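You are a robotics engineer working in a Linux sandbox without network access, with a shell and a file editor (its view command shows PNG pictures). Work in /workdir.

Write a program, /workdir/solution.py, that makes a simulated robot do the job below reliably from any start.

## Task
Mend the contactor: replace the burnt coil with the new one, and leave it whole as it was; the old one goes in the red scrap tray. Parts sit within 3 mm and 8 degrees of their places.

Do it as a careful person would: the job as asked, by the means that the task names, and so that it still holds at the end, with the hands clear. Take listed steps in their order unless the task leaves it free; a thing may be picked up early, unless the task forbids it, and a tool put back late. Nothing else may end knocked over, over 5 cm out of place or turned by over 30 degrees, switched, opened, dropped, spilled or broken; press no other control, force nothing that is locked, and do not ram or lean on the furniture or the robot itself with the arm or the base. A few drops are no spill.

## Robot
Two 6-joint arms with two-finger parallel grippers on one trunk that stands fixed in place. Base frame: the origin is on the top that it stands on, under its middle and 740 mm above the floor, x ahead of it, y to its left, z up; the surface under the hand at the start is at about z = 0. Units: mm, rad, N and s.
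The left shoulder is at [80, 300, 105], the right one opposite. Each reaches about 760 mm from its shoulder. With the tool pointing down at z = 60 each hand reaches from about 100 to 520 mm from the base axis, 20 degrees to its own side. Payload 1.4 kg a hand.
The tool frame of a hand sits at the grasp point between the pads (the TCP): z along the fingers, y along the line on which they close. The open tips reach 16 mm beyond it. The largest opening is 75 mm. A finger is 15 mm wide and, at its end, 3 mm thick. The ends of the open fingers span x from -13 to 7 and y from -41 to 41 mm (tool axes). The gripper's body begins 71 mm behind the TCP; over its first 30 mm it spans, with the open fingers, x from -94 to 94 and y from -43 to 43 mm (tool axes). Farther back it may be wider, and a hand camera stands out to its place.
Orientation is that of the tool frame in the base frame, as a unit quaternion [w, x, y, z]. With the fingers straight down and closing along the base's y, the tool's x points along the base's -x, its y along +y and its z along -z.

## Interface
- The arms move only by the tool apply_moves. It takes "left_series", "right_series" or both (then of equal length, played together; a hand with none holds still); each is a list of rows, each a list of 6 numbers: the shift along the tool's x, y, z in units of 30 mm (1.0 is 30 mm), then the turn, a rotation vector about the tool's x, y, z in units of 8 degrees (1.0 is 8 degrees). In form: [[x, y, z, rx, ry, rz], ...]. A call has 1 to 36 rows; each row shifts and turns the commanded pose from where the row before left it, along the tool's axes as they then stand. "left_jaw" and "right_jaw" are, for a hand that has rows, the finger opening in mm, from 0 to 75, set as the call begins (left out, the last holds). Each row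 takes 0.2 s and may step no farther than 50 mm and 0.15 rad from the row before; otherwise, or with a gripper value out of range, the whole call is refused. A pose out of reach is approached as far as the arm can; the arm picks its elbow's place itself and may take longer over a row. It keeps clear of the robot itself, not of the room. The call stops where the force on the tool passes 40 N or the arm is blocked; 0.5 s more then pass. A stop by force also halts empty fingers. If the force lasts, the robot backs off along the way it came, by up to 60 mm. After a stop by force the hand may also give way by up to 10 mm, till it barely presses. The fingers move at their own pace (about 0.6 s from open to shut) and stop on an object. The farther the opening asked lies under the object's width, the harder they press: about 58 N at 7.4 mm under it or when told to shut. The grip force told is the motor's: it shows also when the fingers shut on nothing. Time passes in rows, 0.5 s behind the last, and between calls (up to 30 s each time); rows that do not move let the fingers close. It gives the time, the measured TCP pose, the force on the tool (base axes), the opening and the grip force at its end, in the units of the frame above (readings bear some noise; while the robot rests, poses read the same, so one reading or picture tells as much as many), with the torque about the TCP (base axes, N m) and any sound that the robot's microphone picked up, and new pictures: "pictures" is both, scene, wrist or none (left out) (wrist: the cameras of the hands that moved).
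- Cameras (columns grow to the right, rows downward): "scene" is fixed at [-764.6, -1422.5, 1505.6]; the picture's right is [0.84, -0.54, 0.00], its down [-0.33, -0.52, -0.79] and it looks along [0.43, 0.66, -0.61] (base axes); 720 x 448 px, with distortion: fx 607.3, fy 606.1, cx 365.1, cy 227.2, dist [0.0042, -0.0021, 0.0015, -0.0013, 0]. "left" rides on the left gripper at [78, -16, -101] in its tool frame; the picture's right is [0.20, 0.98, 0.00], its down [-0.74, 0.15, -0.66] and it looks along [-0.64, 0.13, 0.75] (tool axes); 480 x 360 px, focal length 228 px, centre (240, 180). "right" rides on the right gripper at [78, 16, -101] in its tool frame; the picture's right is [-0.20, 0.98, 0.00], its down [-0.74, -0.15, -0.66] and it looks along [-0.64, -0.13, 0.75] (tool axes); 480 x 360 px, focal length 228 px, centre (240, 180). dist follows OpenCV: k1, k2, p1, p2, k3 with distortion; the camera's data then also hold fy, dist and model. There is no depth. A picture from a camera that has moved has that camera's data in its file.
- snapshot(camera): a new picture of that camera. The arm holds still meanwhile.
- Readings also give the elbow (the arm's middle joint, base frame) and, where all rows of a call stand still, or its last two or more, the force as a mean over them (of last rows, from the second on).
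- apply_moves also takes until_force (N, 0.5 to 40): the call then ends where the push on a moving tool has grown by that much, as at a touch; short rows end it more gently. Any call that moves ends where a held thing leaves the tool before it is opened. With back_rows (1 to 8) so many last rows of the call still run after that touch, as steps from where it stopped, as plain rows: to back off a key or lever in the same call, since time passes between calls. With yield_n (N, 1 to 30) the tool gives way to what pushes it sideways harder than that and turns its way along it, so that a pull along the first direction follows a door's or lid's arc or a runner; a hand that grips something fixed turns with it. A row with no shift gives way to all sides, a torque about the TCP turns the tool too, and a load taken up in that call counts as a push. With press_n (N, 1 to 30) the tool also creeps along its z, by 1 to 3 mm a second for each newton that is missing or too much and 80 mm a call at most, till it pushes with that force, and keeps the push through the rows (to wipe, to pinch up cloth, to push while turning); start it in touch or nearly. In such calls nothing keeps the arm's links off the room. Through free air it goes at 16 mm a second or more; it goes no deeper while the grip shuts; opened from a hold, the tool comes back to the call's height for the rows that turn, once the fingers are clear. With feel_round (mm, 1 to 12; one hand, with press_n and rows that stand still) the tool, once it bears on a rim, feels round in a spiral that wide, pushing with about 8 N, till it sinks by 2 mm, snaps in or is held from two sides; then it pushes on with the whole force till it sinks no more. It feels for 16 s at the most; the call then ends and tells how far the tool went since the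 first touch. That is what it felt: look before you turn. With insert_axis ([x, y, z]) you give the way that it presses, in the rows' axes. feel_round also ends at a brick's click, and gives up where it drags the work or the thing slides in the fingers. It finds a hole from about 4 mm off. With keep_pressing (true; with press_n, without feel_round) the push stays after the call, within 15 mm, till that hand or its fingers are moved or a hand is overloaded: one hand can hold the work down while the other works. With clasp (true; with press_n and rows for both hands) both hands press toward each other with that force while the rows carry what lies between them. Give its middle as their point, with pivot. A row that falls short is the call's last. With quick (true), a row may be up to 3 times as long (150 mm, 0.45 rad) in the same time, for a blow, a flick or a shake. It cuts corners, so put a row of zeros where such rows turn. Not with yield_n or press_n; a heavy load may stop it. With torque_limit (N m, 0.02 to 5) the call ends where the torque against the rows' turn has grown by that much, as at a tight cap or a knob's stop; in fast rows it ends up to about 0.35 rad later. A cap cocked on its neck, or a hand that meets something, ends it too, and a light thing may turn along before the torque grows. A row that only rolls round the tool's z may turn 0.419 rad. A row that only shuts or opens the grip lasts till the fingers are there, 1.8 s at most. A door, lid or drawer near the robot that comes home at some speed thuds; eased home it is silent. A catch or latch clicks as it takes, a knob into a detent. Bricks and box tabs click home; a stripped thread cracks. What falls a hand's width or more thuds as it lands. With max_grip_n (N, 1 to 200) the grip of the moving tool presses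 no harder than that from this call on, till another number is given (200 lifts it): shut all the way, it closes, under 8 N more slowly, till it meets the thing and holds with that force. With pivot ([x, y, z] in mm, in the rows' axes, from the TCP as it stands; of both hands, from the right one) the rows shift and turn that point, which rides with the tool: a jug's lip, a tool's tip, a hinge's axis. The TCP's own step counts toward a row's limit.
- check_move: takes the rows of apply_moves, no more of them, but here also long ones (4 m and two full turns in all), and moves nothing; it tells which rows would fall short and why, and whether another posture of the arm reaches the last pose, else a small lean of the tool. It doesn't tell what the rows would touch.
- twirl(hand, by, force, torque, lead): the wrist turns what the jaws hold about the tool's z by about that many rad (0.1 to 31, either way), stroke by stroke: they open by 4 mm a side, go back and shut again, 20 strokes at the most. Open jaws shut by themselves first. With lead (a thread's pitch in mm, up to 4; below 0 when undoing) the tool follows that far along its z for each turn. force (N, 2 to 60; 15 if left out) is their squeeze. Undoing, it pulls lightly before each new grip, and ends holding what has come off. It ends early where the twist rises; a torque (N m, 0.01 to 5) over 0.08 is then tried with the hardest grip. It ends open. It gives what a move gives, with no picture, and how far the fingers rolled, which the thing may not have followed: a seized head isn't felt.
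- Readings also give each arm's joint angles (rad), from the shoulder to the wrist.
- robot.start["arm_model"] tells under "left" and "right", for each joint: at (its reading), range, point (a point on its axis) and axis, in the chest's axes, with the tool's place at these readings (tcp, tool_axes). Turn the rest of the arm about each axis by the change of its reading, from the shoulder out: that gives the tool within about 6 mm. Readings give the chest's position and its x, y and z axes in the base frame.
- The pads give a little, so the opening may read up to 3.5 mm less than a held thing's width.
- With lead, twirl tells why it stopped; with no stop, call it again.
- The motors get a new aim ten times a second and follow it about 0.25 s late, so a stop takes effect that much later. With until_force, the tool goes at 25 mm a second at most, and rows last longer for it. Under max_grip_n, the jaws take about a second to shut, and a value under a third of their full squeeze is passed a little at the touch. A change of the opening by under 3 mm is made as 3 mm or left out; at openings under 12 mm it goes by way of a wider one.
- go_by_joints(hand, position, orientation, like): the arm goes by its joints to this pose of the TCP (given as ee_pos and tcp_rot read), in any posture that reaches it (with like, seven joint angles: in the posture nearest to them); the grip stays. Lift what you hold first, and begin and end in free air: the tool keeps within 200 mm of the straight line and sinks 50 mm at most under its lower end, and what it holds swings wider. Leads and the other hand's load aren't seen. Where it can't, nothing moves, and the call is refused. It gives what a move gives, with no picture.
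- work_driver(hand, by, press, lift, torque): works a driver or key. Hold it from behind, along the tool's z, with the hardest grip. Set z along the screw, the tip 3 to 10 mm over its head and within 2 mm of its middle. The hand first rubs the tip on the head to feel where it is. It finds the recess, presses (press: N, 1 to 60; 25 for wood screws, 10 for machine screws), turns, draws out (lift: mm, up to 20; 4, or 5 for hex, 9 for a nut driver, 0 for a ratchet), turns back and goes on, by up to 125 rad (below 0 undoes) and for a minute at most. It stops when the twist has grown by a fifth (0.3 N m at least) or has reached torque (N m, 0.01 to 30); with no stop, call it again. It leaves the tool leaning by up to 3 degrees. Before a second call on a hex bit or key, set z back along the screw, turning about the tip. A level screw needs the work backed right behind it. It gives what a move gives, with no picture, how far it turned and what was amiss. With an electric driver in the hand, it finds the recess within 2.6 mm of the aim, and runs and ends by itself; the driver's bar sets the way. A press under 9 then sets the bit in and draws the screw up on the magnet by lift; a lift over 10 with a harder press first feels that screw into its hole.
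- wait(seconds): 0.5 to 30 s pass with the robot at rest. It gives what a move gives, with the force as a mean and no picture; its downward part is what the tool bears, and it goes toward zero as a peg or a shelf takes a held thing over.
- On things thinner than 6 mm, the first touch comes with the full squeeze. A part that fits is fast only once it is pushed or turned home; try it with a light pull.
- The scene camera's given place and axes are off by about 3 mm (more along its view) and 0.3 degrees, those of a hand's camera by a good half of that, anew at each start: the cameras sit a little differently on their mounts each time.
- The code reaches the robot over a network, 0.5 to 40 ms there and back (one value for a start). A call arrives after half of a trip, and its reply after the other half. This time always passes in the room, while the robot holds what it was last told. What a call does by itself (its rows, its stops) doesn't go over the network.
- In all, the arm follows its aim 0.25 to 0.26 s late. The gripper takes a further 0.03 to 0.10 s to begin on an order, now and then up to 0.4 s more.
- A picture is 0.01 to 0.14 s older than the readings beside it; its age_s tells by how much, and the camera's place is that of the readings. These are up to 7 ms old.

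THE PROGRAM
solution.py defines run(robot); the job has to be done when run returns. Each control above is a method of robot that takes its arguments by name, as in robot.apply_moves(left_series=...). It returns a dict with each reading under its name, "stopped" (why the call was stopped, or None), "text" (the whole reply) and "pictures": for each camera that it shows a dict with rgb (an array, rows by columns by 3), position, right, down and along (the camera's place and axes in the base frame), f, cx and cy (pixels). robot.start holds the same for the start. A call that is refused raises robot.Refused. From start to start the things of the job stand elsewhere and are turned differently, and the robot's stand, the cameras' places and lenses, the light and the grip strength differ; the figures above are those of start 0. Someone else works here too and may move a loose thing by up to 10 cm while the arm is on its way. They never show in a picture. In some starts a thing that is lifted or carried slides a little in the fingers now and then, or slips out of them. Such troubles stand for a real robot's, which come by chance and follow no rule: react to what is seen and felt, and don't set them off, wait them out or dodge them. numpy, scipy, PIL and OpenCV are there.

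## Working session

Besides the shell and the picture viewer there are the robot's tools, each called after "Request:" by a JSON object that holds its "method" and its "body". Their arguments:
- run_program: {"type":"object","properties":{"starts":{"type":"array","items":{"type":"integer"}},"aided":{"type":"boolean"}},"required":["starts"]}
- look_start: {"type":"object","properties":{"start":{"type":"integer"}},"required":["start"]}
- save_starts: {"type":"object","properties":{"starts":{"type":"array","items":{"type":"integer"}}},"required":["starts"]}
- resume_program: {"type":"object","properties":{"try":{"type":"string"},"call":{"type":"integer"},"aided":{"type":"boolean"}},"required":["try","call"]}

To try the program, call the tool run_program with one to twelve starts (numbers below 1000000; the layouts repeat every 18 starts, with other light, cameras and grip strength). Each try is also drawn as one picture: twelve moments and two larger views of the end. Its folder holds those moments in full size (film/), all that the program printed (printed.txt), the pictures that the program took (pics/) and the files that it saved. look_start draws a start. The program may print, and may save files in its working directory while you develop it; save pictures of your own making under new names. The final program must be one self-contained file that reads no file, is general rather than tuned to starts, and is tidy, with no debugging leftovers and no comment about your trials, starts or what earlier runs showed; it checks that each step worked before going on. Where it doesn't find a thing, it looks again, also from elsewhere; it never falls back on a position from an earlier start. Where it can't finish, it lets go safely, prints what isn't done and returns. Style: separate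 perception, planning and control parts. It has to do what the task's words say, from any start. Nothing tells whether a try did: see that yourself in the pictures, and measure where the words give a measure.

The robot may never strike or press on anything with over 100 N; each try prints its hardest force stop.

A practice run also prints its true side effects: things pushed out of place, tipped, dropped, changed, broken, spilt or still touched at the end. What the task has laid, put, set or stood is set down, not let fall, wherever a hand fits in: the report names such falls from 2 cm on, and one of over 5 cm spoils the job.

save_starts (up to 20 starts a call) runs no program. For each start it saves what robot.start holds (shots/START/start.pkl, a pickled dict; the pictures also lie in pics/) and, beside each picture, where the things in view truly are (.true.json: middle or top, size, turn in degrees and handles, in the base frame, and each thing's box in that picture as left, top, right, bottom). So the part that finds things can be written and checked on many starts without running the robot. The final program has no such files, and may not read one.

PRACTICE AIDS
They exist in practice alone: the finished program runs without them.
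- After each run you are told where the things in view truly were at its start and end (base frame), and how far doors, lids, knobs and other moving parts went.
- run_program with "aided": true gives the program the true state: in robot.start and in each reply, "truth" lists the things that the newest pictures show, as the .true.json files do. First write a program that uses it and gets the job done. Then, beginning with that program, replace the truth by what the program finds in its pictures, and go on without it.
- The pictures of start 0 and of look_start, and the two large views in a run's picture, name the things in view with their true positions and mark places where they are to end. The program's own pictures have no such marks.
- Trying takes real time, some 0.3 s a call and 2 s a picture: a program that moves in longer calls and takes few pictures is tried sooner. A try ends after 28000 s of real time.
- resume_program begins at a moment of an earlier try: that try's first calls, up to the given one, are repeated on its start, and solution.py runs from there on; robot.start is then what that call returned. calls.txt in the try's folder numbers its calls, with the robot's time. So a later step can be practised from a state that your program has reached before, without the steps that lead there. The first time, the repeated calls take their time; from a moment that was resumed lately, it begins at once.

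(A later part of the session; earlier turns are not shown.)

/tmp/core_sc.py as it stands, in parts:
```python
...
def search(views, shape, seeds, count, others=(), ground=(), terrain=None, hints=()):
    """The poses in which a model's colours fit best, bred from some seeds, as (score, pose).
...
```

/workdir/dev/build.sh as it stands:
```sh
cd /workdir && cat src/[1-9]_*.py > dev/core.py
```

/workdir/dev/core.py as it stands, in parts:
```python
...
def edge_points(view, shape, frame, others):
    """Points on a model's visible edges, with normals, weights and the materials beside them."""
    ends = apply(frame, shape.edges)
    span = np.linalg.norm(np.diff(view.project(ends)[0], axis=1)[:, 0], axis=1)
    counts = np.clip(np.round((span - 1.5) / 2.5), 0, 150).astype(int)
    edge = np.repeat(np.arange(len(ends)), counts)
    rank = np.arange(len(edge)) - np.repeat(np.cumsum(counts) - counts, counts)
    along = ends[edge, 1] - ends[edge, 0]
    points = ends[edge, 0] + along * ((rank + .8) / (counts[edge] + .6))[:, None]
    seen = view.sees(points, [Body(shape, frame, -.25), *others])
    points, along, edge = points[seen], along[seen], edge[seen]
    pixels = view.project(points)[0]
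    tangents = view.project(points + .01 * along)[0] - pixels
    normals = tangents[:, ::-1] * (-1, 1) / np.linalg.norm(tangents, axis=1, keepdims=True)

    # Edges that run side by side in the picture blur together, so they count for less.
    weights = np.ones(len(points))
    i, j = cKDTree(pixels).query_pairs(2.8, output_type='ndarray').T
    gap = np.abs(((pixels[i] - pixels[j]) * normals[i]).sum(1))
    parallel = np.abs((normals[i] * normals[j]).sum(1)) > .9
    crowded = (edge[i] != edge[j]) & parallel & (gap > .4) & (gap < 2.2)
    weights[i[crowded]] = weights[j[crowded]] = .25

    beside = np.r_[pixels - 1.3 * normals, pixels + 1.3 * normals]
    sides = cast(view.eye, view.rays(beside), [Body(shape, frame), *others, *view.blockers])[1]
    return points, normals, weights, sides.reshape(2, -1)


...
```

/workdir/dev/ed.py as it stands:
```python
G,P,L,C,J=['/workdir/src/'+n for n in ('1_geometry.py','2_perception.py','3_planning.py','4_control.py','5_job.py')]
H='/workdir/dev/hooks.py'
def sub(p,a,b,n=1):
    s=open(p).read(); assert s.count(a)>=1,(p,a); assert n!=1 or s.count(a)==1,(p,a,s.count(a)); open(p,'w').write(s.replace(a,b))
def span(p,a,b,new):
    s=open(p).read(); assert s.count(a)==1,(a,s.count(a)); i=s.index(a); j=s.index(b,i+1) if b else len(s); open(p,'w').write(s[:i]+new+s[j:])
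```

```bash
cd /workdir && grep -A12 "> sink 0" runs/023_start0/log.txt | grep -E "held|STOP" | sed -E 's/ +/ /g; s/change.*rel/rel/' | awk '{print}' | cut -c1-150 | head -50; ls runs/023_start0/ov | sed -n 25,50p | tr '\n' ' '
```

```text
[143 t 293.3] move right 10r d=[26.87 1.35 20.36] {'until_force': 6} -> [303.6 43.8 63.6] F[ 1.2 -1.4 0.7] w45.1 g53.2 STOP stopped in row 9 (right ha
[147 t 297.7] held new coil True q 0.76 n 167 rel [-0.6 0.54 40.29] [-0.53 -0.29 0.18] ERR [ 2.3 -0.3 -3.6] yaw 0.2
[166 t 320.6] move right 10r d=[25.35 -1.28 19.36] {'until_force': 6} -> [304.3 42.1 68.9] F[-0.4 -2.1 -1. ] w45.1 g53.4 STOP stopped in row 8 (right 
[170 t 325.2] held new coil True q 0.77 n 166 rel [-0.73 0.54 40.12] [-0.21 -0.2 0.3 ] ERR [ 2.2 -0.4 -3.8] yaw 0.3
[180 t 339.1] move right 10r d=[23.92 0.04 18.47] {'until_force': 6} -> [305. 42.3 69.3] F[ 0.4 -1.3 -0.6] w45.1 g52.8 STOP stopped in row 9 (right ha
[184 t 343.5] held new coil True q 0.78 n 166 rel [-0.65 0.67 40.19] [ 0.45 -0.25 0.33] ERR [ 1.3 -0.4 -3.7] yaw 0.3
[190 t 352.5] move right 9r d=[23.22 -0.95 16.23] {'until_force': 6} -> [305.1 42. 68.9] F[ 0.2 -0.1 -0.7] w45.1 g53.6 STOP stopped in row 7 (right ha
[194 t 357.1] held new coil True q 0.80 n 165 rel [-0.14 0.59 40.41] [-0.08 -0.88 0.24] ERR [ 1.6 -0.4 -2.5] yaw 0.2
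[210 t 375.8] move right 10r d=[26. -3.45 20.86] {'until_force': 6} -> [306.1 42.8 61.9] F[ 0. -0.5 0.9] w45.1 g52.9 STOP stopped in row 9 (right hand
[211 t 377.5] move right 6r d=[ 5.43 -1.7 8.53] {'until_force': 9} -> [305.9 43. 61.9] F[ 0.6 -0.3 0.4] w45.1 g53.1 STOP stopped in row 6 (right hand)
[214 t 380.2] held new coil True q 0.80 n 166 rel [ 0.96 0.43 40.17] [-0.17 -0.45 0.14] ERR [ 2.8 -0.5 -2.8] yaw 0.1
[222 t 391.2] move right 10r d=[24.93 1.67 19.88] {'until_force': 6} -> [305.8 43.4 61.9] F[0.5 0. 2.2] w45.1 g53.4 STOP stopped in row 9 (right hand)
[226 t 395.6] held new coil True q 0.81 n 166 rel [ 0.86 0.49 40.41] [ 0.5 -1.01 0.14] ERR [ 2.6 -0.6 -2.5] yaw 0.1
[239 t 411.6] held new coil True q 0.83 n 165 rel [ 1.37 0.34 41.46] [-0.1 -2.48 -0.07] ERR [ 2.7 -0.6 -2.5] yaw -0.1
[247 t 422.6] move right 11r d=[29.21 -1.04 21.22] {'until_force': 6} -> [306.1 42.9 62.5] F[0.3 1. 0.4] w45.1 g53.0 STOP stopped in row 11 (right han
[251 t 427.3] held new coil True q 0.84 n 165 rel [ 1.05 0.49 41.43] [ 0.08 -3.21 0.05] ERR [ 2.2 -0.5 -1.5] yaw 0.0
[267 t 446.1] move right 10r d=[22.65 -5.1 20.45] {'until_force': 6} -> [306.8 42.7 61.7] F[ 0.3 -0.4 -1.1] w45.1 g53.2 STOP stopped in row 9 (right h
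[271 t 450.8] held new coil True q 0.84 n 166 rel [ 1.04 0.23 40.9 ] [ 0.26 -2.04 -0.09] ERR [ 2.5 0.2 -1. ] yaw -0.1
[279 t 462.2] move right 11r d=[25.85 0.07 24.02] {'until_force': 6} -> [306.1 43.5 61. ] F[ 0.7 0.8 -0.2] w45.1 g52.6 STOP stopped in row 10 (right h
[283 t 466.9] held new coil True q 0.84 n 165 rel [ 1.03 0.41 40.18] [ 0.39 -1.55 0.1 ] ERR [ 2.6 0.3 -1.8] yaw 0.1
[289 t 476.5] move right 10r d=[25.29 -3.87 20.79] {'until_force': 6} -> [306.5 43.5 60.5] F[-0.1 -0.8 0. ] w45.1 g52.9 STOP stopped in row 10 (right 
[293 t 480.9] held new coil True q 0.87 n 167 rel [ 0.76 0.32 40.41] [-0.38 -2.44 -0. ] ERR [ 2.1 -0.6 -0.5] yaw 0.0
[304 t 495.9] move right 11r d=[25.7 -1.61 24.49] {'until_force': 6} -> [306.6 42.9 59.1] F[ 1.1 1. -1.3] w45.1 g53.1 STOP stopped in row 11 (right ha
[308 t 500.4] held new coil True q 0.84 n 166 rel [ 0.57 0.12 38.17] [ 0.18 -1.5 0.11] ERR [ 1.2 0.1 -0.8] yaw 0.1
[314 t 510.1] move right 10r d=[23.35 -5.42 23.43] {'until_force': 6} -> [308. 42.6 56.9] F[ 0.7 -1.1 0.6] w45.1 g53.1 STOP stopped in row 10 (right h
[318 t 514.3] held new coil True q 0.85 n 170 rel [-2.89 0.31 37.58] [ 0.09 -1.03 0.16] ERR [-2.2 0.3 -0.3] yaw 0.2
[326 t 525.2] move right 9r d=[21.66 -2.63 19.74] {'until_force': 6} -> [315.9 45.8 72.1] F[-1.1 0.2 0.7] w45.1 g52.9 STOP stopped in row 7 (right han
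[327 t 527.1] move right 9r d=[21.19 -2.5 16.78] {'until_force': 9} -> [319.1 45.7 72.4] F[0.1 0.4 1.2] w45.1 g53.1 STOP stopped in row 7 (right hand)
[330 t 529.8] held new coil True q 0.88 n 167 rel [13.18 3.14 54.34] [ 1.56 -3.55 -0.09] ERR [ 1.2 -0.3 -0.6] yaw -0.1
[379 t 609.9] held new coil True q 0.55 n 184 rel [ 0.27 -0.04 31.56] [-0.34 0.07 0.09] ERR [0.3 0.1 0.6] yaw 0.1
[406 t 656.9] held armature True q 0.59 n 108 rel [-1.59 0.45 60.06] [-0.49 -0.21 -0.47] ERR [ 2.4 0.6 -1.4] yaw 0.5
[420 t 672.0] held armature True q 0.61 n 109 rel [ 0.95 -0.15 53.77] [-0.46 -1.46 0.1 ] ERR [ 1.7 -0.1 -1.7] yaw 0.1
[444 t 712.9] held contact carrier True q 0.58 n 287 rel [-0.29 0.45 70.72] [-0.28 -0.23 -0.05] ERR [ 0.6 -0.5 -1. ] yaw -0.1
[476 t 765.9] held cover True q 0.57 n 545 rel [ 0.07 -0.34 27.69] [-0.18 0.02 -0.01] ERR [ 0.1 -0.2 0.7] yaw -0.0
062_view_left.jpg 067_held_armature.jpg 067_view_left.jpg 074_loc_armature_24.jpg 074_view_left.jpg 079_seated_burnt_coil.jpg 079_view_right.jpg 082_view_right.jpg 088_held_burnt_coil.jpg 088_loc_scrap_tray_24.jpg 088_view_right.jpg 096_loc_burnt_coil_33.jpg 096_view_right.jpg 100_loc_new_coil_24.jpg 100_view_right.jpg 110_view_left.jpg 114_view_right.jpg 115_loc_new_coil_231.jpg 115_view_scene.jpg 119_loc_new_coil_33.jpg 119_view_right.jpg 123_refine_new_coil.jpg 123_view_right.jpg 130_held_new_coil.jpg 130_view_right.jpg 134_held_new_coil.jpg 
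```

```bash
cd /workdir && cat dev/ov.py; python dev/ov.py 023_start0 142_held 147_held 142_view 100_loc
```

```text
import sys,glob,cv2,numpy as np
# usage: ov.py run pattern [pattern...] [-cN] [-kSCALE]
run=sys.argv[1]; cols=2; k=1; pats=[]
for a in sys.argv[2:]:
    if a.startswith('-c'): cols=int(a[2:])
    elif a.startswith('-k'): k=float(a[2:])
    else: pats.append(a)
d=glob.glob(f'/workdir/runs/{run}*')[0] if not run.startswith('/') else run
fs=[f for p in pats for f in sorted(glob.glob(f'{d}/ov/{p}*'))]
ims=[]
for f in fs:
    im=cv2.imread(f); im=cv2.resize(im,(int(960*k),int(720*k)),interpolation=cv2.INTER_AREA)
    cv2.putText(im,f.split('/')[-1][:-4],(5,18),0,.55,(255,255,255),2); ims.append(im)
while len(ims)%cols: ims.append(ims[0]*0)
cv2.imwrite('/tmp/v.png',np.vstack([np.hstack(ims[i:i+cols]) for i in range(0,len(ims),cols)]))
print(len(fs))
4
```

View /tmp/v.png

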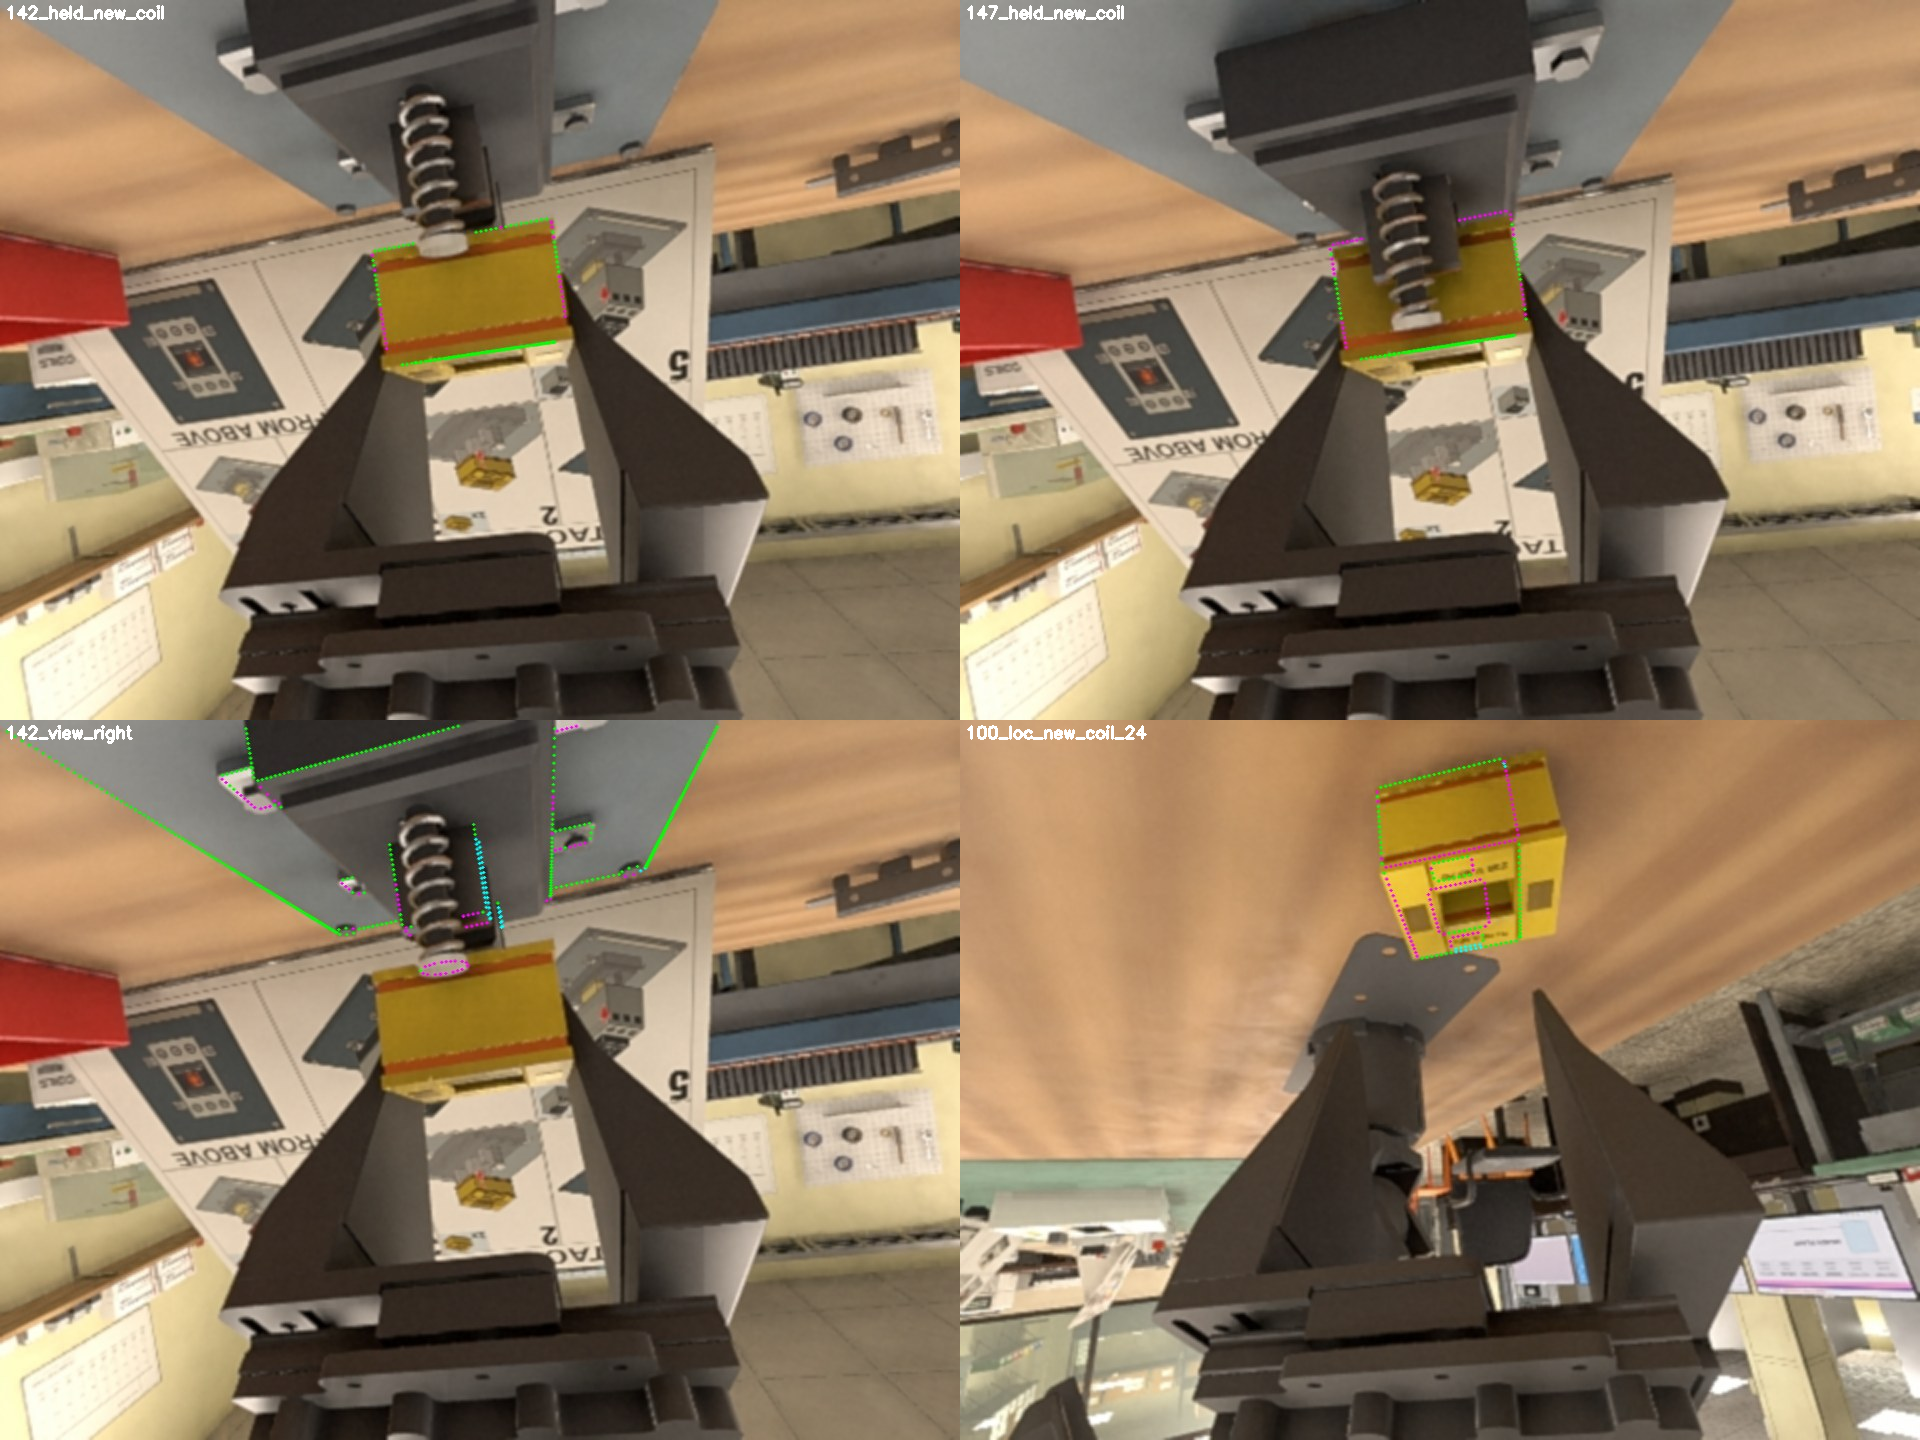

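```bash
cd /workdir && for s in 3 8; do echo == $s; grep -E "held (contact|cover|arm)|> sink|> fit_in" runs/023_start$s/log.txt | sed -E 's/ +/ /g; s/ t ?[0-9.]+\]/]/; s/change.*rel/rel/' | awk '/fit_in/{f++} f>=2' | awk '/sink/{print prev; print; getline; print; next} {prev=$0}' | cut -c1-140; done; grep -c SLID runs/02[13]*/log.txt | grep -v ":0"
```

```text
== 3
[149] held armature True q 0.62 n 107 rel [ 0.65 1.07 77.82] [-0.13 -1.18 -0.36] ERR [ 2.4 0.1 -1.7] yaw -0.4
[149] > sink 10 left
[151] held armature True q 0.70 n 103 rel [ 0.09 6.15 59.8 ] [ 0.7 -0.01 0.04] ERR [ 4.1 1. -2.7] yaw 0.0
[164] held armature True q 0.70 n 104 rel [-2.49 0.83 64.67] [ 0.36 1.35 -0.07] ERR [ 1.8 -0.2 -0.8] yaw -0.1
[165] > sink 0 left
[169] held armature True q 0.66 n 109 rel [-0.6 3.04 59.33] [-0.16 -1.87 -0.05] ERR [ 2. 0.1 -2.2] yaw -0.1
[178] held armature True q 0.65 n 112 rel [ 0.54 -0.55 65.77] [0.5 0.08 0.29] ERR [ 1.6 0.3 -0.7] yaw 0.3
[178] > sink 0 left
[182] held armature True q 0.66 n 106 rel [-0.07 2.18 58.94] [-0.18 -2.08 -0.59] ERR [ 3.5 0.2 -2.6] yaw -0.6
[198] held contact carrier True q 0.57 n 280 rel [ 0.64 -0.54 101.01] [ 0.29 -0.61 -0.09] ERR [ 0.4 0.4 -0.7] yaw -0.1
[198] > sink 12 left
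[200] held contact carrier True q 0.58 n 280 rel [ 0.74 1.59 82.32] [ 0.12 0.06 -0.1 ] ERR [-1.2 -0.4 -1.4] yaw -0.1
[202] held contact carrier True q 0.59 n 282 rel [ 0.01 0.75 82.67] [-0.22 0.17 0.18] ERR [-0.9 -0.2 -1.1] yaw 0.2
[202] > sink 0 left
[207] held contact carrier True q 0.59 n 280 rel [-0.06 0.7 80.83] [-0.18 0.03 0.18] ERR [-1.1 -0.2 -0.9] yaw 0.2
[221] held contact carrier True q 0.57 n 282 rel [ 4.02 -1.65 90.18] [-0.19 -0.29 0.12] ERR [-1.1 -0.6 -1.6] yaw 0.1
[222] > sink 0 left
[226] held contact carrier True q 0.60 n 282 rel [ 3.52 -1.1 77.85] [-0.55 -0.66 -0.1 ] ERR [-0.7 0.1 -0.9] yaw -0.1
[235] held contact carrier True q 0.60 n 278 rel [-1.31 -0.51 87.73] [0.06 0.06 0.15] ERR [-1.3 -0.5 -1. ] yaw 0.2
[235] > sink 0 left
[239] held contact carrier True q 0.60 n 280 rel [-0.56 1.33 75.4 ] [ 0.14 -0.58 -0.37] ERR [-0.8 0.3 -1.4] yaw -0.4
[246] held contact carrier True q 0.58 n 278 rel [ 0.98 -0.01 85.21] [-0.09 -0.7 -0.19] ERR [-0.3 0. -1.5] yaw -0.2
[246] > sink 0 left
[250] held contact carrier True q 0.61 n 274 rel [ 1.51 2.63 74.97] [ 0.07 -0.41 0.23] ERR [ 0.4 -0.4 -0.8] yaw 0.2
[262] held contact carrier True q 0.59 n 280 rel [ 0.81 -0.54 82.8 ] [0.01 0.11 0.01] ERR [-1.2 -0.5 -1. ] yaw 0.0
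[262] > sink 0 left
[267] held contact carrier True q 0.58 n 278 rel [ 2.81 -2.36 77.86] [-1.01 -0.85 0.01] ERR [-1.5 -0. -0.9] yaw 0.0
[275] held contact carrier True q 0.60 n 278 rel [ 1.61 -0.69 82.25] [-0.19 0.1 0.16] ERR [ 0.6 -0.6 -1.5] yaw 0.2
[275] > sink 0 left
[280] held contact carrier True q 0.58 n 280 rel [ 1.68 -1.13 77.52] [-0.82 -0.8 0.01] ERR [-0.6 0.2 -1.2] yaw 0.0
[287] held contact carrier True q 0.59 n 279 rel [-0.99 -0.56 86.48] [-0.08 0.01 -0.05] ERR [-1. -0.5 -1.3] yaw -0.1
[287] > sink 0 left
[291] held contact carrier True q 0.61 n 280 rel [-0.6 0.09 70.77] [-0.18 -0.48 0.15] ERR [-0.8 0.2 -1. ] yaw 0.1
[312] held cover True q 0.63 n 541 rel [ -0.2 -0.24 122.75] [-0.05 0.07 0.04] ERR [ 2.9 0.8 -0.2] yaw 0.0
[312] > sink 47 left
[314] held cover True q 0.66 n 544 rel [-3.06 2.56 72.04] [ 0.38 0.27 -0.12] ERR [1.1 0.3 0.1] yaw -0.1
[316] held cover True q 0.65 n 542 rel [ 0.39 -0.33 72.45] [-0.28 -0.22 0.02] ERR [ 2.2 -0.1 -0.5] yaw 0.0
[316] > sink 19 left
[318] held cover True q 0.66 n 542 rel [-2.46 1.32 45.13] [ 0.19 -0.01 -0.12] ERR [-0.5 0.2 0.2] yaw -0.1
[320] held cover True q 0.66 n 541 rel [-0.28 0.08 44.43] [ 0.2 -0.36 -0.21] ERR [-0.6 -0.1 0.5] yaw -0.2
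[320] > sink 0 left
[324] held cover True q 0.66 n 541 rel [ 0.13 0.03 27.93] [-0.15 -0.08 -0.17] ERR [-0.9 0.1 1. ] yaw -0.2
== 8
[140] held armature True q 0.70 n 116 rel [-1.75 0.09 82.29] [-0.37 1.41 -0.04] ERR [ 1.4 0.2 -0.2] yaw -0.0
[140] > sink 10 right
[142] held armature True q 0.68 n 116 rel [-3.22 -1.41 65.93] [-0.44 0.4 0.21] ERR [1.1 0.1 0.4] yaw 0.2
[148] held armature True q 0.66 n 113 rel [-0.81 -0.19 66.46] [-0.29 -0.55 -0.32] ERR [ 0.5 -0.1 1. ] yaw 0.7
[148] > sink 0 right
[152] held armature True q 0.65 n 114 rel [ 0.45 -1.83 53.9 ] [-0.33 -0.82 -0.14] ERR [ 1.7 -0.3 -1.6] yaw -0.1
[168] held contact carrier True q 0.59 n 299 rel [ 1.79 -0.58 99.75] [ 0.63 -0.07 0.08] ERR [-0.3 -0.1 -0. ] yaw 0.1
[168] > sink 12 right
[170] held contact carrier True q 0.60 n 299 rel [ 0.44 0.31 82.12] [ 0.32 0.54 -0.3 ] ERR [-0.8 0.2 0.4] yaw -0.3
[168] held contact carrier True q 0.59 n 299 rel [ 1.79 -0.58 99.75] [ 0.63 -0.07 0.08] ERR [-0.3 -0.1 -0. ] yaw 0.1
[170] > sink 0 right
[174] held contact carrier True q 0.60 n 299 rel [ 0.93 0.55 79.7 ] [ 0.07 -1.43 0.06] ERR [-0.3 -0.2 -0.1] yaw 0.1
[182] held contact carrier True q 0.61 n 298 rel [-1.81 0.39 81.16] [-0.06 0.05 -0.22] ERR [ 0.3 -0.3 0.4] yaw -0.2
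[182] > sink 0 right
[186] held contact carrier True q 0.63 n 296 rel [-1.08 0.03 70.95] [ 0.04 -0.23 0.22] ERR [ 0.3 0. -0.8] yaw 0.2
[211] held cover True q 0.58 n 556 rel [ -0.45 1.02 118.42] [ 0.47 0.51 -0.12] ERR [ 5.6 -0.8 2.5] yaw -0.1
[211] > sink 47 right
[213] held cover True q 0.61 n 556 rel [-3.61 0.82 70.68] [0.39 0.81 0.09] ERR [ 4.8 -0.2 1.7] yaw 0.1
[221] held cover True q 0.62 n 556 rel [ 0.5 -0.22 69.99] [ 0.38 -0.14 -0.15] ERR [ 5.3 -1.2 2. ] yaw -0.1
[221] > sink 19 right
[224] held cover True q 0.62 n 554 rel [ 0.82 1.22 69.48] [ 0.45 -0.6 0.07] ERR [5.3 0.2 1.5] yaw 0.1
[238] held cover True q 0.61 n 558 rel [ 1.25 0.93 70.04] [ 0.28 -0.21 0.2 ] ERR [6. 0. 2.1] yaw 0.2
[239] > sink 19 right
[242] held cover True q 0.63 n 554 rel [ 1.56 0.92 68.89] [ 0.2 -1.52 0.12] ERR [ 6. -0.6 1.9] yaw 0.1
[254] held cover True q 0.61 n 554 rel [-0.86 -0.52 69.69] [-0.45 -0.73 -0.1 ] ERR [ 5.6 -1.6 1.7] yaw -0.1
[254] > sink 19 right
[257] held cover True q 0.62 n 554 rel [ 0.07 -0.55 68.72] [-0.39 -1.28 -0.02] ERR [ 4.7 -1.7 1.8] yaw -0.0
[271] held cover True q 0.62 n 554 rel [-2.93 1.24 70.3 ] [ 0.03 -0.12 0.3 ] ERR [ 5.5 -0.2 2.3] yaw -0.7
[272] > sink 19 right
[275] held cover True q 0.62 n 554 rel [-3.32 1.49 69.6 ] [ 0.13 -0.37 0.32] ERR [ 5.6 -0.7 1.7] yaw 0.3
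[289] held cover True q 0.62 n 556 rel [-3.05 1.6 69.7 ] [ 0.16 -0.51 0.14] ERR [ 5.7 -0.6 1.8] yaw 0.1
[290] > sink 19 right
[293] held cover True q 0.63 n 554 rel [-3.12 1.77 69.36] [ 0.19 -0.7 0.06] ERR [ 5.5 -0.5 2.4] yaw 0.1
[309] held cover True q 0.61 n 554 rel [-2.94 1.58 70.5 ] [ 0.01 -0.04 -0.08] ERR [2.7 0.2 1.6] yaw -0.1
[310] > sink 19 right
[313] held cover True q 0.61 n 556 rel [-3.11 1.02 70.16] [-0.03 -0.62 0.14] ERR [ 3.5 -0.4 3.2] yaw 0.1
[323] held cover True q 0.61 n 556 rel [-2.45 0.81 71.49] [-0.08 -0.04 0.16] ERR [ 3.2 -0.5 3.5] yaw 0.2
[323] > sink 19 right
[325] held cover True q 0.63 n 556 rel [ 0.44 0.77 41.21] [ 0.1 -0.35 0.16] ERR [ 3.7 -0. 3.3] yaw 0.2
[337] held cover True q 0.63 n 556 rel [ 0.76 0.43 45. ] [ 0.27 -1.01 0.36] ERR [ 3.5 -0.5 3. ] yaw 0.4
[338] > sink 0 right
[343] held cover True q 0.59 n 514 rel [ 5.27 -0.07 29.96] [-0.02 -1.56 0.24] ERR [ 4.1 -0.1 3. ] yaw 0.2
[360] held cover True q 0.64 n 556 rel [ 1.26 -0.15 42.22] [ 0.13 -1.5 -0.15] ERR [ 4.3 -0.2 3.3] yaw -0.2
[361] > sink 0 right
[366] held cover True q 0.61 n 514 rel [ 5.29 0.35 28.82] [ 0.17 -1.09 0.01] ERR [4.5 0.2 1.9] yaw 0.0
runs/021_start11/log.txt:1
runs/021_start2/log.txt:1
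runs/023_start0/log.txt:2
runs/023_start10/log.txt:1
runs/023_start14/log.txt:2
runs/023_start4/log.txt:1
```

```bash
cd /workdir && python dev/ov.py 023_start8 221_held 221_view 366_held 366_view; dev/lg 023_start8 186 222 170 | grep -E "view|held|plan|locate|refine|sits"
```

```text
4
[186] view right a=True q=0.82 n=410 innov [0.37 0.49 0.01] [ 0.19 -0.63 0.43] True mah 11/204 q0=0.85
[186] held contact carrier True q 0.63 n 296 change [ 0.11 -0.1 0.01] [ 0.03 0.01 -0.04] rel [-1.08 0.03 70.95] [ 0.04 -0.23 0.22] ERR [ 0.3 0. -0.8] yaw 0.2
[190] view right a=True q=0.85 n=263 innov [0.01 0.33 0.11] [ 0.09 -0.86 1.38] True mah 4/211 q0=0.87
[190] sits contact carrier True q 0.79 n 376 rel [-0.69 -0.2 -0.79] [0.36 0.14 0.13] ERR [ 0.8 -0.3 -1.5] yaw 0.1
[190] transfers ['cover', 'contactor'] 8 plans 0.1s
[190] plan cost 0.6 right w58 grip-tilt 15 contactor target [ 257.67 -105.31 26. ] yaw 45.2 tilt 0.0
[190] plan cost 0.8 right w58 grip-tilt 20 contactor target [ 257.67 -105.31 26. ] yaw 45.2 tilt 0.0
[194] view right a=False q=0.00 n=0 innov [0. 0. 0.] [0. 0. 0.] None
[194] locate cover standing r24 merit 5.9 score 1.76 q 0.76 n 341 [ 312.61 -408.78 -2.49] yaw -29.6 tilt 0.9 up [-0.01 -0.01 1. ] ERR [-6.4 1.6 -2.4] yaw 0.2 0.7s
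[197] view right a=False q=0.00 n=0 innov [0. 0. 0.] [0. 0. 0.] None
[197] refine cover q 0.53 n 554 rel [ 0.44 0.48 -0.18] [-0.28 -0.23 -0.18] ERR [-5.7 1.5 -2.6] yaw -0.0
[204] view right a=True q=0.88 n=62 innov [-0.84 0.61 -0.17] [-4.3 -5.15 -1.51] True mah 3/213 q0=0.89
[204] held cover True q 0.61 n 554 change [-0.39 -0.27 -0.07] [ 1.27 -2.38 0.28] rel [ 7.17 3.39 122.84] [0.86 0.69 0.35] ERR [ 4.9 -0.1 1.9] yaw 0.4
[207] view right a=True q=0.84 n=76 innov [-0.19 -0.1 0.07] [ 0.47 -1.32 -0.23] True mah 4/177 q0=0.83
[207] held cover True q 0.59 n 556 change [-0.01 -0.02 -0.04] [ 0.01 -0.02 -0. ] rel [ -0.39 1.96 116.61] [ 0.73 0.9 -0.03] ERR [ 5.2 -0.7 1.7] yaw -0.0
[209] view right a=True q=0.84 n=78 innov [-0.07 -0.04 0.1 ] [-0.11 -0.2 -0.4 ] True mah 0/181 q0=0.84
[209] held cover True q 0.58 n 556 change [ 0. -0. -0.] [ 0. -0. 0.] rel [ -0.29 2.03 116.78] [ 0.75 0.86 -0.05] ERR [ 5.3 -0.7 1.8] yaw -0.0
[211] view right a=True q=0.84 n=79 innov [-0.07 -0.11 0.05] [ 0.29 -0.25 0.18] True mah 1/189 q0=0.85
[211] held cover True q 0.58 n 556 change [-0.01 0.02 0.01] [-0. 0. -0.04] rel [ -0.45 1.02 118.42] [ 0.47 0.51 -0.12] ERR [ 5.6 -0.8 2.5] yaw -0.1
[213] view right a=True q=0.74 n=115 innov [ 0.09 -0.14 0.26] [-0.57 1. -0.45] True mah 4/131 q0=0.75
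[213] held cover True q 0.61 n 556 change [ 0.02 -0.03 0.01] [-0.02 -0.03 0.05] rel [-3.61 0.82 70.68] [0.39 0.81 0.09] ERR [ 4.8 -0.2 1.7] yaw 0.1
[215] view right a=True q=0.77 n=114 innov [ 0.1 -0.09 0.05] [-0.47 -0.25 -0.03] True mah 0/154 q0=0.79
[215] held cover True q 0.61 n 556 change [-0.02 0.02 -0.02] [-0.01 -0.02 -0.02] rel [-0.7 0.68 70.92] [ 0.4 0.17 -0.03] ERR [ 5.8 -0.3 2. ] yaw -0.0
[217] view right a=True q=0.78 n=113 innov [ 0.09 -0.09 0.06] [-0.25 0.33 0.28] True mah 1/156 q0=0.79
[217] held cover True q 0.62 n 556 change [0.01 0.01 0.01] [-0.02 0. 0.01] rel [-0.99 0.43 71.25] [0.39 0.09 0.11] ERR [ 5.4 -0.6 2.3] yaw 0.1
[219] view right a=True q=0.79 n=110 innov [ 0.08 -0.03 -0.06] [-0.4 -0.54 -0.05] True mah 0/153 q0=0.79
[219] held cover True q 0.62 n 554 change [ 0. -0.03 0.01] [ 0.02 0.01 -0.01] rel [ 1.38 0.43 70.76] [ 0.36 -0.33 0.55] ERR [ 4.7 -0.6 1.8] yaw -0.5
[221] view right a=True q=0.79 n=111 innov [ 0.22 -0.11 -0.01] [-0.01 0.37 0.38] True mah 1/166 q0=0.81
[221] held cover True q 0.62 n 556 change [0.02 0.01 0.03] [0.01 0.02 0.01] rel [ 0.5 -0.22 69.99] [ 0.38 -0.14 -0.15] ERR [ 5.3 -1.2 2. ] yaw -0.1
```

View /tmp/v.png

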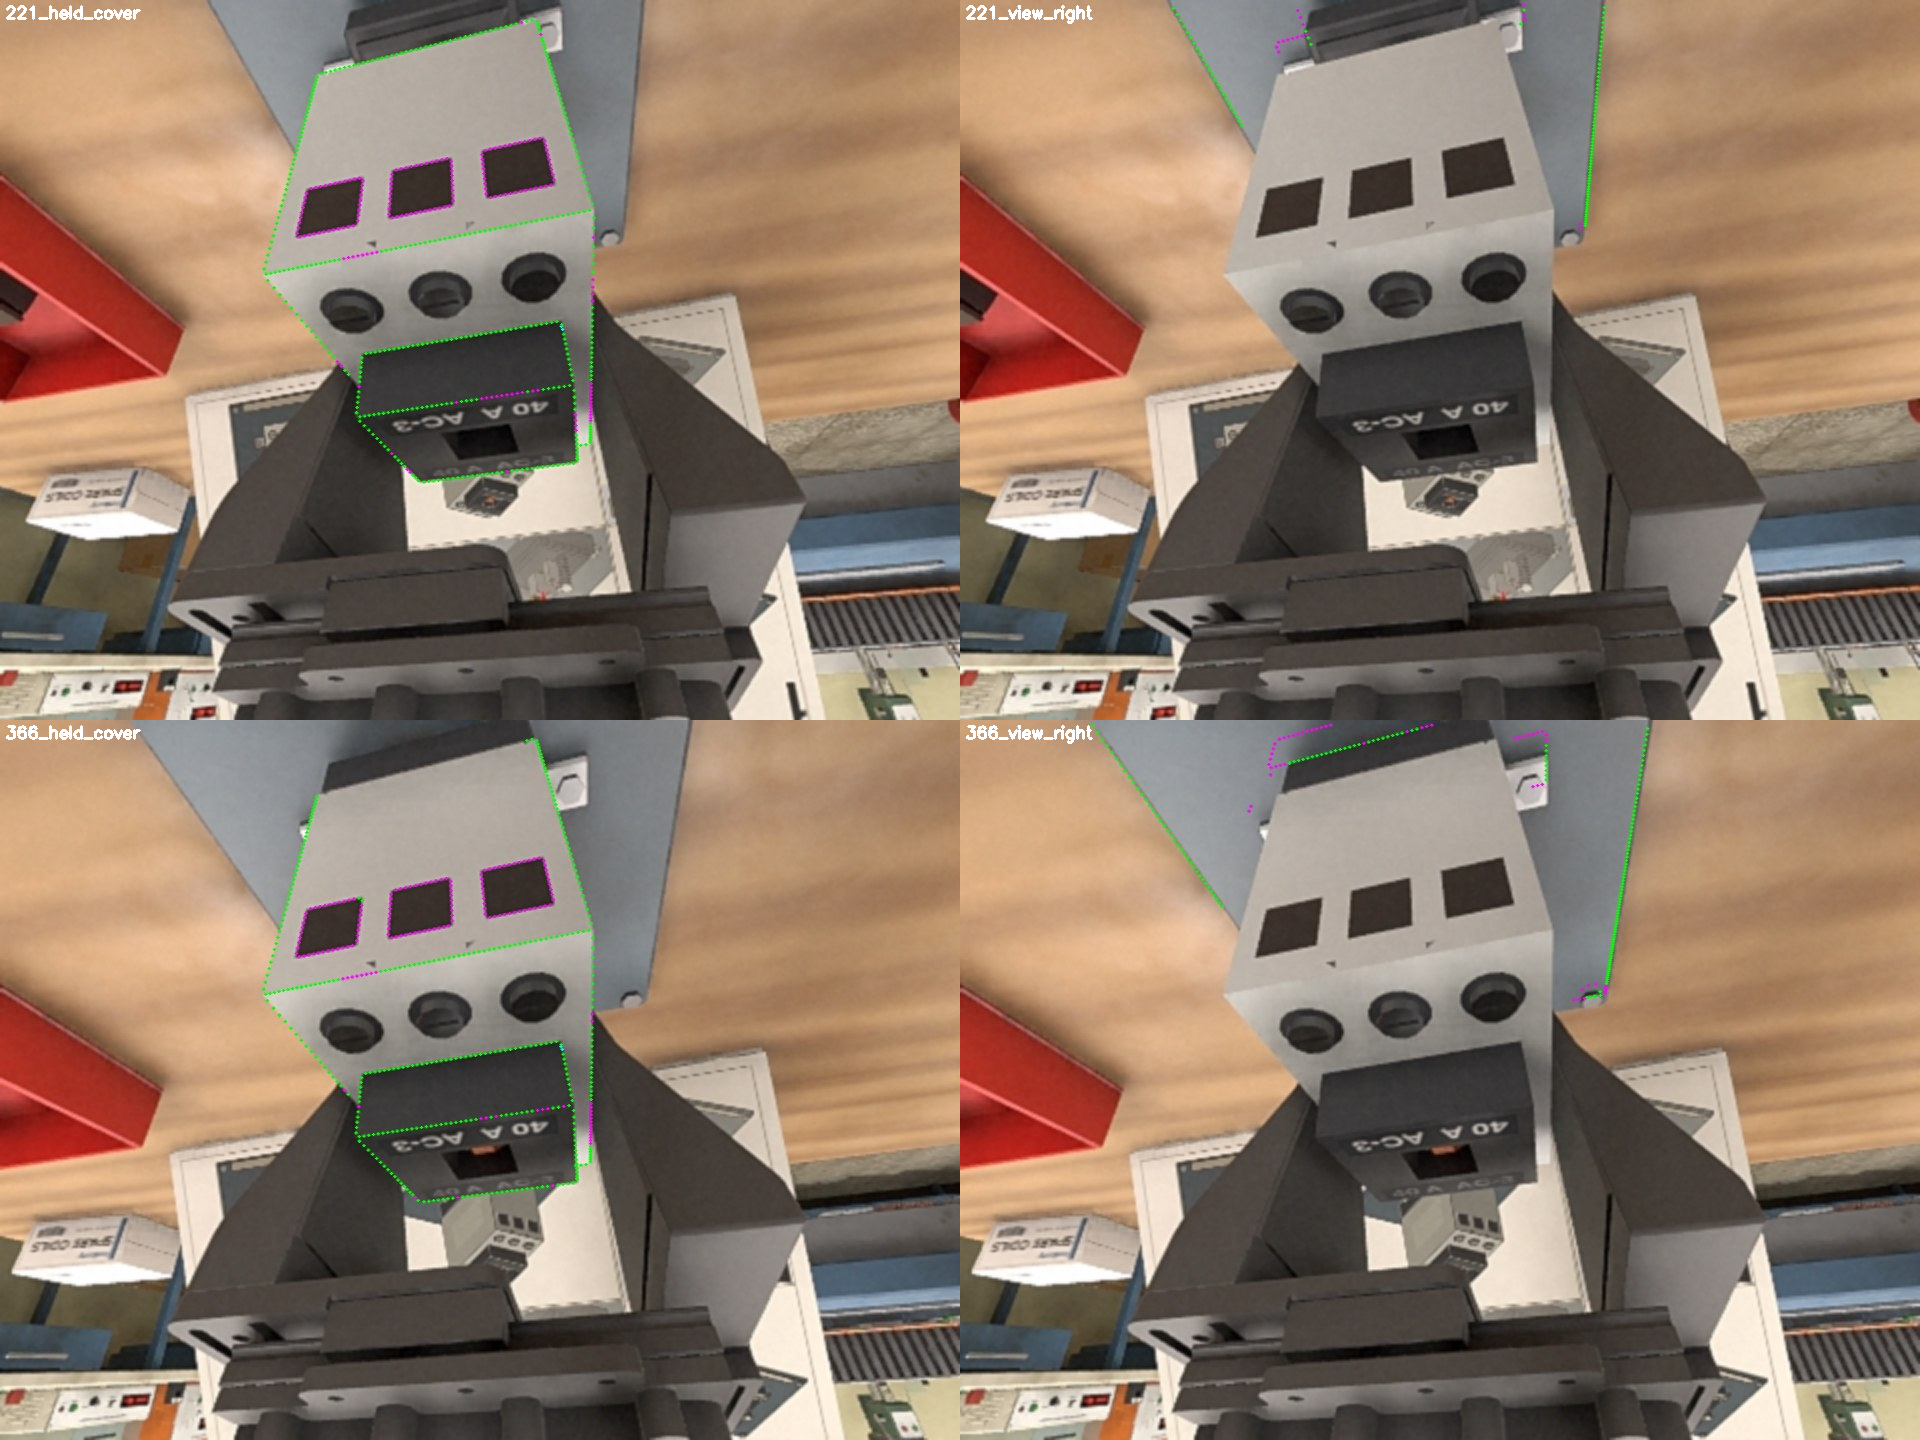

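```bash
cd /workdir/dev && cat > seatstats.py <<'EOF'
"""seatstats.py 'glob': per seating: tilt, tries, error of the held part at the last look before each sink"""
import sys,glob,re,numpy as np
np.set_printoptions(precision=1,suppress=True,linewidth=200)
rows={}
for pat in sys.argv[1:]:
  for d in sorted(glob.glob('/workdir/runs/'+pat)):
    cur=None; tilt=None; plans=0
    for l in open(d+'/log.txt'):
        if 'transfers' in l: plans=0
        if 'plan cost' in l:
            plans+=1
            if plans==1: tilt=int(re.search(r'grip-tilt (\d+)',l)[1]); 
        if '> fit_in' in l: cur=dict(run=d.split('/')[-1],tilt=tilt,errs=[],n=[],sinks=0,side=l.split()[-1][0],looks=0)
        elif '> bring' in l or '> recover' in l: cur=None
        elif cur is not None:
            if ' view ' in l: nn=int(re.search(r' n=(\d+)',l)[1]); cur['looks']+=1
            m=re.search(r'held ([a-z ]+) True.*ERR \[([^\]]*)\]',l)
            if m: last=np.array(m[2].split(),float); name=m[1]
            if '> sink' in l and 'last' in dir():
                if not cur['sinks']: rows.setdefault(name,[]).append(cur)
                cur['sinks']+=1; cur['errs'].append(last); cur['n'].append(nn)
for name,rs in rows.items():
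    print(name)
    for r in sorted(rs,key=lambda r:r['tilt']): print('  ',r['run'],r['side'],'tilt',r['tilt'],'sinks',r['sinks'],'looks',r['looks'],'err',np.mean(r['errs'][1:] or r['errs'],0),'n',r['n'][:3])
EOF
python seatstats.py '021*' '023*'
```

```text
new coil
   021_start2 l tilt 0 sinks 2 looks 6 err [ 0.  -0.6  1.1] n [458, 480]
   023_start13 l tilt 0 sinks 2 looks 5 err [-0.1  0.7  2.2] n [474, 520]
   023_start8 r tilt 0 sinks 2 looks 7 err [-0.3 -0.4  1.1] n [430, 462]
   023_start10 l tilt 5 sinks 2 looks 7 err [ 0.5 -0.1  0.4] n [405, 446]
   023_start5 r tilt 5 sinks 2 looks 6 err [ 0.  -0.5  0.1] n [405, 462]
   023_start6 l tilt 5 sinks 2 looks 6 err [0.6 0.4 0.4] n [418, 454]
   021_start1 l tilt 15 sinks 2 looks 5 err [0.2 0.8 0.7] n [428, 456]
   021_start11 r tilt 15 sinks 2 looks 5 err [ 0.2 -0.9  0.3] n [444, 472]
   021_start15 r tilt 15 sinks 2 looks 5 err [ 0.  -0.7  0.7] n [438, 464]
   021_start16 r tilt 15 sinks 2 looks 6 err [-0.1 -0.7  1.8] n [436, 462]
   021_start17 r tilt 15 sinks 2 looks 6 err [-0.3 -0.3  1.4] n [430, 458]
   021_start4 r tilt 15 sinks 2 looks 5 err [-0.5  0.   1.3] n [456, 466]
   021_start9 l tilt 15 sinks 2 looks 4 err [-0.1  0.8  1.9] n [429, 454]
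   023_start0 l tilt 15 sinks 2 looks 9 err [-0.1  0.   0.5] n [436, 450]
   023_start14 r tilt 15 sinks 2 looks 6 err [ 0.  -0.3  0.7] n [428, 450]
   023_start15 r tilt 15 sinks 2 looks 5 err [0.  0.2 0.2] n [440, 470]
   023_start17 r tilt 15 sinks 2 looks 6 err [ 0.4 -0.1 -0.2] n [428, 448]
   023_start3 l tilt 15 sinks 2 looks 7 err [0.4 0.5 0.7] n [414, 452]
   023_start0 r tilt 40 sinks 15 looks 70 err [ 2.7 -0.3 -2.1] n [459, 441, 413]
armature
   021_start11 r tilt 5 sinks 2 looks 5 err [ 0.8 -0.1 -1.9] n [410, 439]
   021_start15 r tilt 10 sinks 2 looks 5 err [ 4.4 -1.2 -3.4] n [418, 446]
   021_start1 l tilt 15 sinks 2 looks 4 err [ 1.9  0.5 -0.8] n [407, 446]
   021_start16 l tilt 15 sinks 2 looks 9 err [ 1.9  0.3 -1. ] n [424, 443]
   021_start2 l tilt 15 sinks 2 looks 5 err [ 4.1  0.1 -4.5] n [399, 440]
   021_start9 l tilt 15 sinks 2 looks 6 err [ 1.9  0.1 -0.7] n [409, 438]
   023_start0 l tilt 15 sinks 3 looks 11 err [ 2.   0.3 -1.2] n [428, 442, 444]
   023_start13 l tilt 15 sinks 2 looks 7 err [ 1.6  0.  -1.5] n [423, 442]
   023_start15 r tilt 15 sinks 2 looks 6 err [ 0.8 -0.5 -0.3] n [424, 443]
   023_start5 r tilt 15 sinks 2 looks 7 err [ 2.  -0.1 -1. ] n [430, 455]
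   023_start6 l tilt 15 sinks 2 looks 5 err [ 1.   0.5 -1.2] n [422, 441]
   023_start8 r tilt 15 sinks 2 looks 8 err [ 0.5 -0.1  1. ] n [393, 428]
   023_start10 r tilt 20 sinks 2 looks 5 err [ 2.4  0.4 -1.2] n [422, 442]
   023_start14 r tilt 20 sinks 2 looks 6 err [ 0.9 -0.2  0.1] n [449, 454]
   023_start3 l tilt 20 sinks 3 looks 16 err [ 1.7  0.  -0.8] n [388, 414, 393]
   023_start17 r tilt 25 sinks 2 looks 15 err [ 1.3 -0.5 -1.5] n [373, 368]
contact carrier
   021_start11 r tilt 5 sinks 2 looks 5 err [ 1.6 -0.9  0. ] n [373, 390]
   021_start1 l tilt 15 sinks 2 looks 5 err [ 0.  -0.7 -1. ] n [316, 388]
   021_start16 r tilt 15 sinks 2 looks 4 err [ 0.4  0.4 -0.8] n [324, 387]
   021_start2 l tilt 15 sinks 2 looks 5 err [-0.5 -0.5  0.7] n [330, 384]
   021_start9 l tilt 15 sinks 2 looks 5 err [ 0.6  0.2 -1.8] n [322, 379]
   023_start0 l tilt 15 sinks 2 looks 5 err [ 0.9 -0.2 -1.2] n [295, 383]
   023_start10 l tilt 15 sinks 2 looks 5 err [ 0.2 -0.5 -1.1] n [296, 365]
   023_start13 l tilt 15 sinks 2 looks 6 err [ 0.6  0.1 -1.5] n [311, 379]
   023_start15 r tilt 15 sinks 2 looks 5 err [ 0.2  0.6 -1.4] n [292, 400]
   023_start17 r tilt 15 sinks 2 looks 7 err [ 0.   0.5 -1.4] n [372, 408]
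   023_start3 l tilt 15 sinks 8 looks 36 err [-0.7 -0.4 -1.3] n [290, 381, 323]
   023_start5 r tilt 15 sinks 2 looks 5 err [ 0.4  0.2 -1.4] n [323, 390]
   023_start6 l tilt 15 sinks 2 looks 6 err [ 0.2 -0.5 -1.2] n [300, 376]
   023_start8 r tilt 15 sinks 3 looks 9 err [-0.2 -0.   0.4] n [286, 360, 379]
   023_start14 r tilt 20 sinks 2 looks 6 err [ 0.6 -0.1 -1.5] n [294, 379]
cover
   021_start11 r tilt 15 sinks 3 looks 9 err [ 0.9 -0.2 -0.7] n [85, 112, 183]
   021_start16 r tilt 15 sinks 3 looks 7 err [0.5 0.2 0.4] n [94, 126, 190]
   021_start9 l tilt 15 sinks 3 looks 9 err [-0.2  0.  -0.3] n [94, 133, 200]
   023_start15 r tilt 15 sinks 3 looks 9 err [-0.1  0.   0. ] n [93, 128, 193]
   023_start17 r tilt 15 sinks 3 looks 13 err [-0.8  0.2  0.9] n [83, 113, 194]
   023_start8 r tilt 15 sinks 10 looks 71 err [ 4.6 -0.5  2.4] n [79, 111, 112]
   021_start2 l tilt 20 sinks 3 looks 8 err [-0.5  0.7  1.4] n [89, 124, 190]
   023_start14 r tilt 20 sinks 3 looks 6 err [ 0.3 -0.2 -0.3] n [91, 116, 174]
   023_start5 r tilt 20 sinks 3 looks 9 err [ 0.2  0.5 -0.4] n [73, 113, 158]
   023_start0 l tilt 25 sinks 3 looks 8 err [0.8 0.3 0.2] n [64, 116, 148]
   023_start10 l tilt 25 sinks 3 looks 8 err [ 1.2  0.4 -0.1] n [62, 111, 135]
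   023_start13 l tilt 25 sinks 3 looks 8 err [ 0.4  0.4 -0.2] n [62, 112, 146]
   023_start3 l tilt 25 sinks 3 looks 8 err [ 0.8 -0.1  0. ] n [56, 102, 127]
   023_start6 l tilt 25 sinks 3 looks 10 err [ 0.1  0.1 -0.2] n [63, 110, 147]
   021_start1 r tilt 35 sinks 3 looks 14 err [0.9 0.6 0.7] n [47, 103, 138]
```

```bash
cd /workdir/dev && cat vw.py; cat > t3.py <<'EOF'
from ed import *
span(P,"    # Edges that run side by side in the picture blur together","    beside = np.r_[",'''    # Edges that run side by side in the picture blur together, and those that coincide count once.
    pairs = cKDTree(pixels).query_pairs(2.8, output_type='ndarray')
    i, j = np.r_[pairs, pairs[:, ::-1]].T
    gap = np.abs(((pixels[i] - pixels[j]) * normals[i]).sum(1))
    near = (edge[i] != edge[j]) & (np.abs((normals[i] * normals[j]).sum(1)) > .9) & (gap < 2.2)
    weights = 1 / (1 + np.bincount(i[near], minlength=len(points)) / 2)
    weights[i[near & (gap > .4)]] /= 2

''')
EOF
python t3.py; sh build.sh
```

```text
"""load saved views"""
import sys,pickle,glob,types; sys.path.insert(0,'/workdir/dev')
import numpy as np, cv2, core as c
NAMES={'cover':'contactor cover','armature':'steel armature','scrap tray':'red scrap tray','leaflet':'contactor leaflet'}
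def load(f):
    d=pickle.load(open(f,'rb')); pic=dict(d['pic']); pic['rgb']=cv2.imdecode(pic.pop('png'),1)
    bl=[]
    for planes,mats,T,slack,names in d['blockers']:
        sh=c.SHAPES[names[0]] if names else types.SimpleNamespace(planes=planes,materials=mats)
        bl.append(c.Body(sh,T,slack))
    v=c.View(pic,d['camera'],bl,d['doubt']); v.anchored=d['anchored']; v.side=f.split('_')[-1][:-4]
    w=d['world']
    for k,val in vars(c.World()).items():
        if not hasattr(w,k): setattr(w,k,val)
    return v,w,d['hands'],d['truth']
def hand(hs,side):
    T,op,load,lp=hs[side]; return types.SimpleNamespace(pose=T,opening=op,load=load,load_pose=lp,side=side)
```

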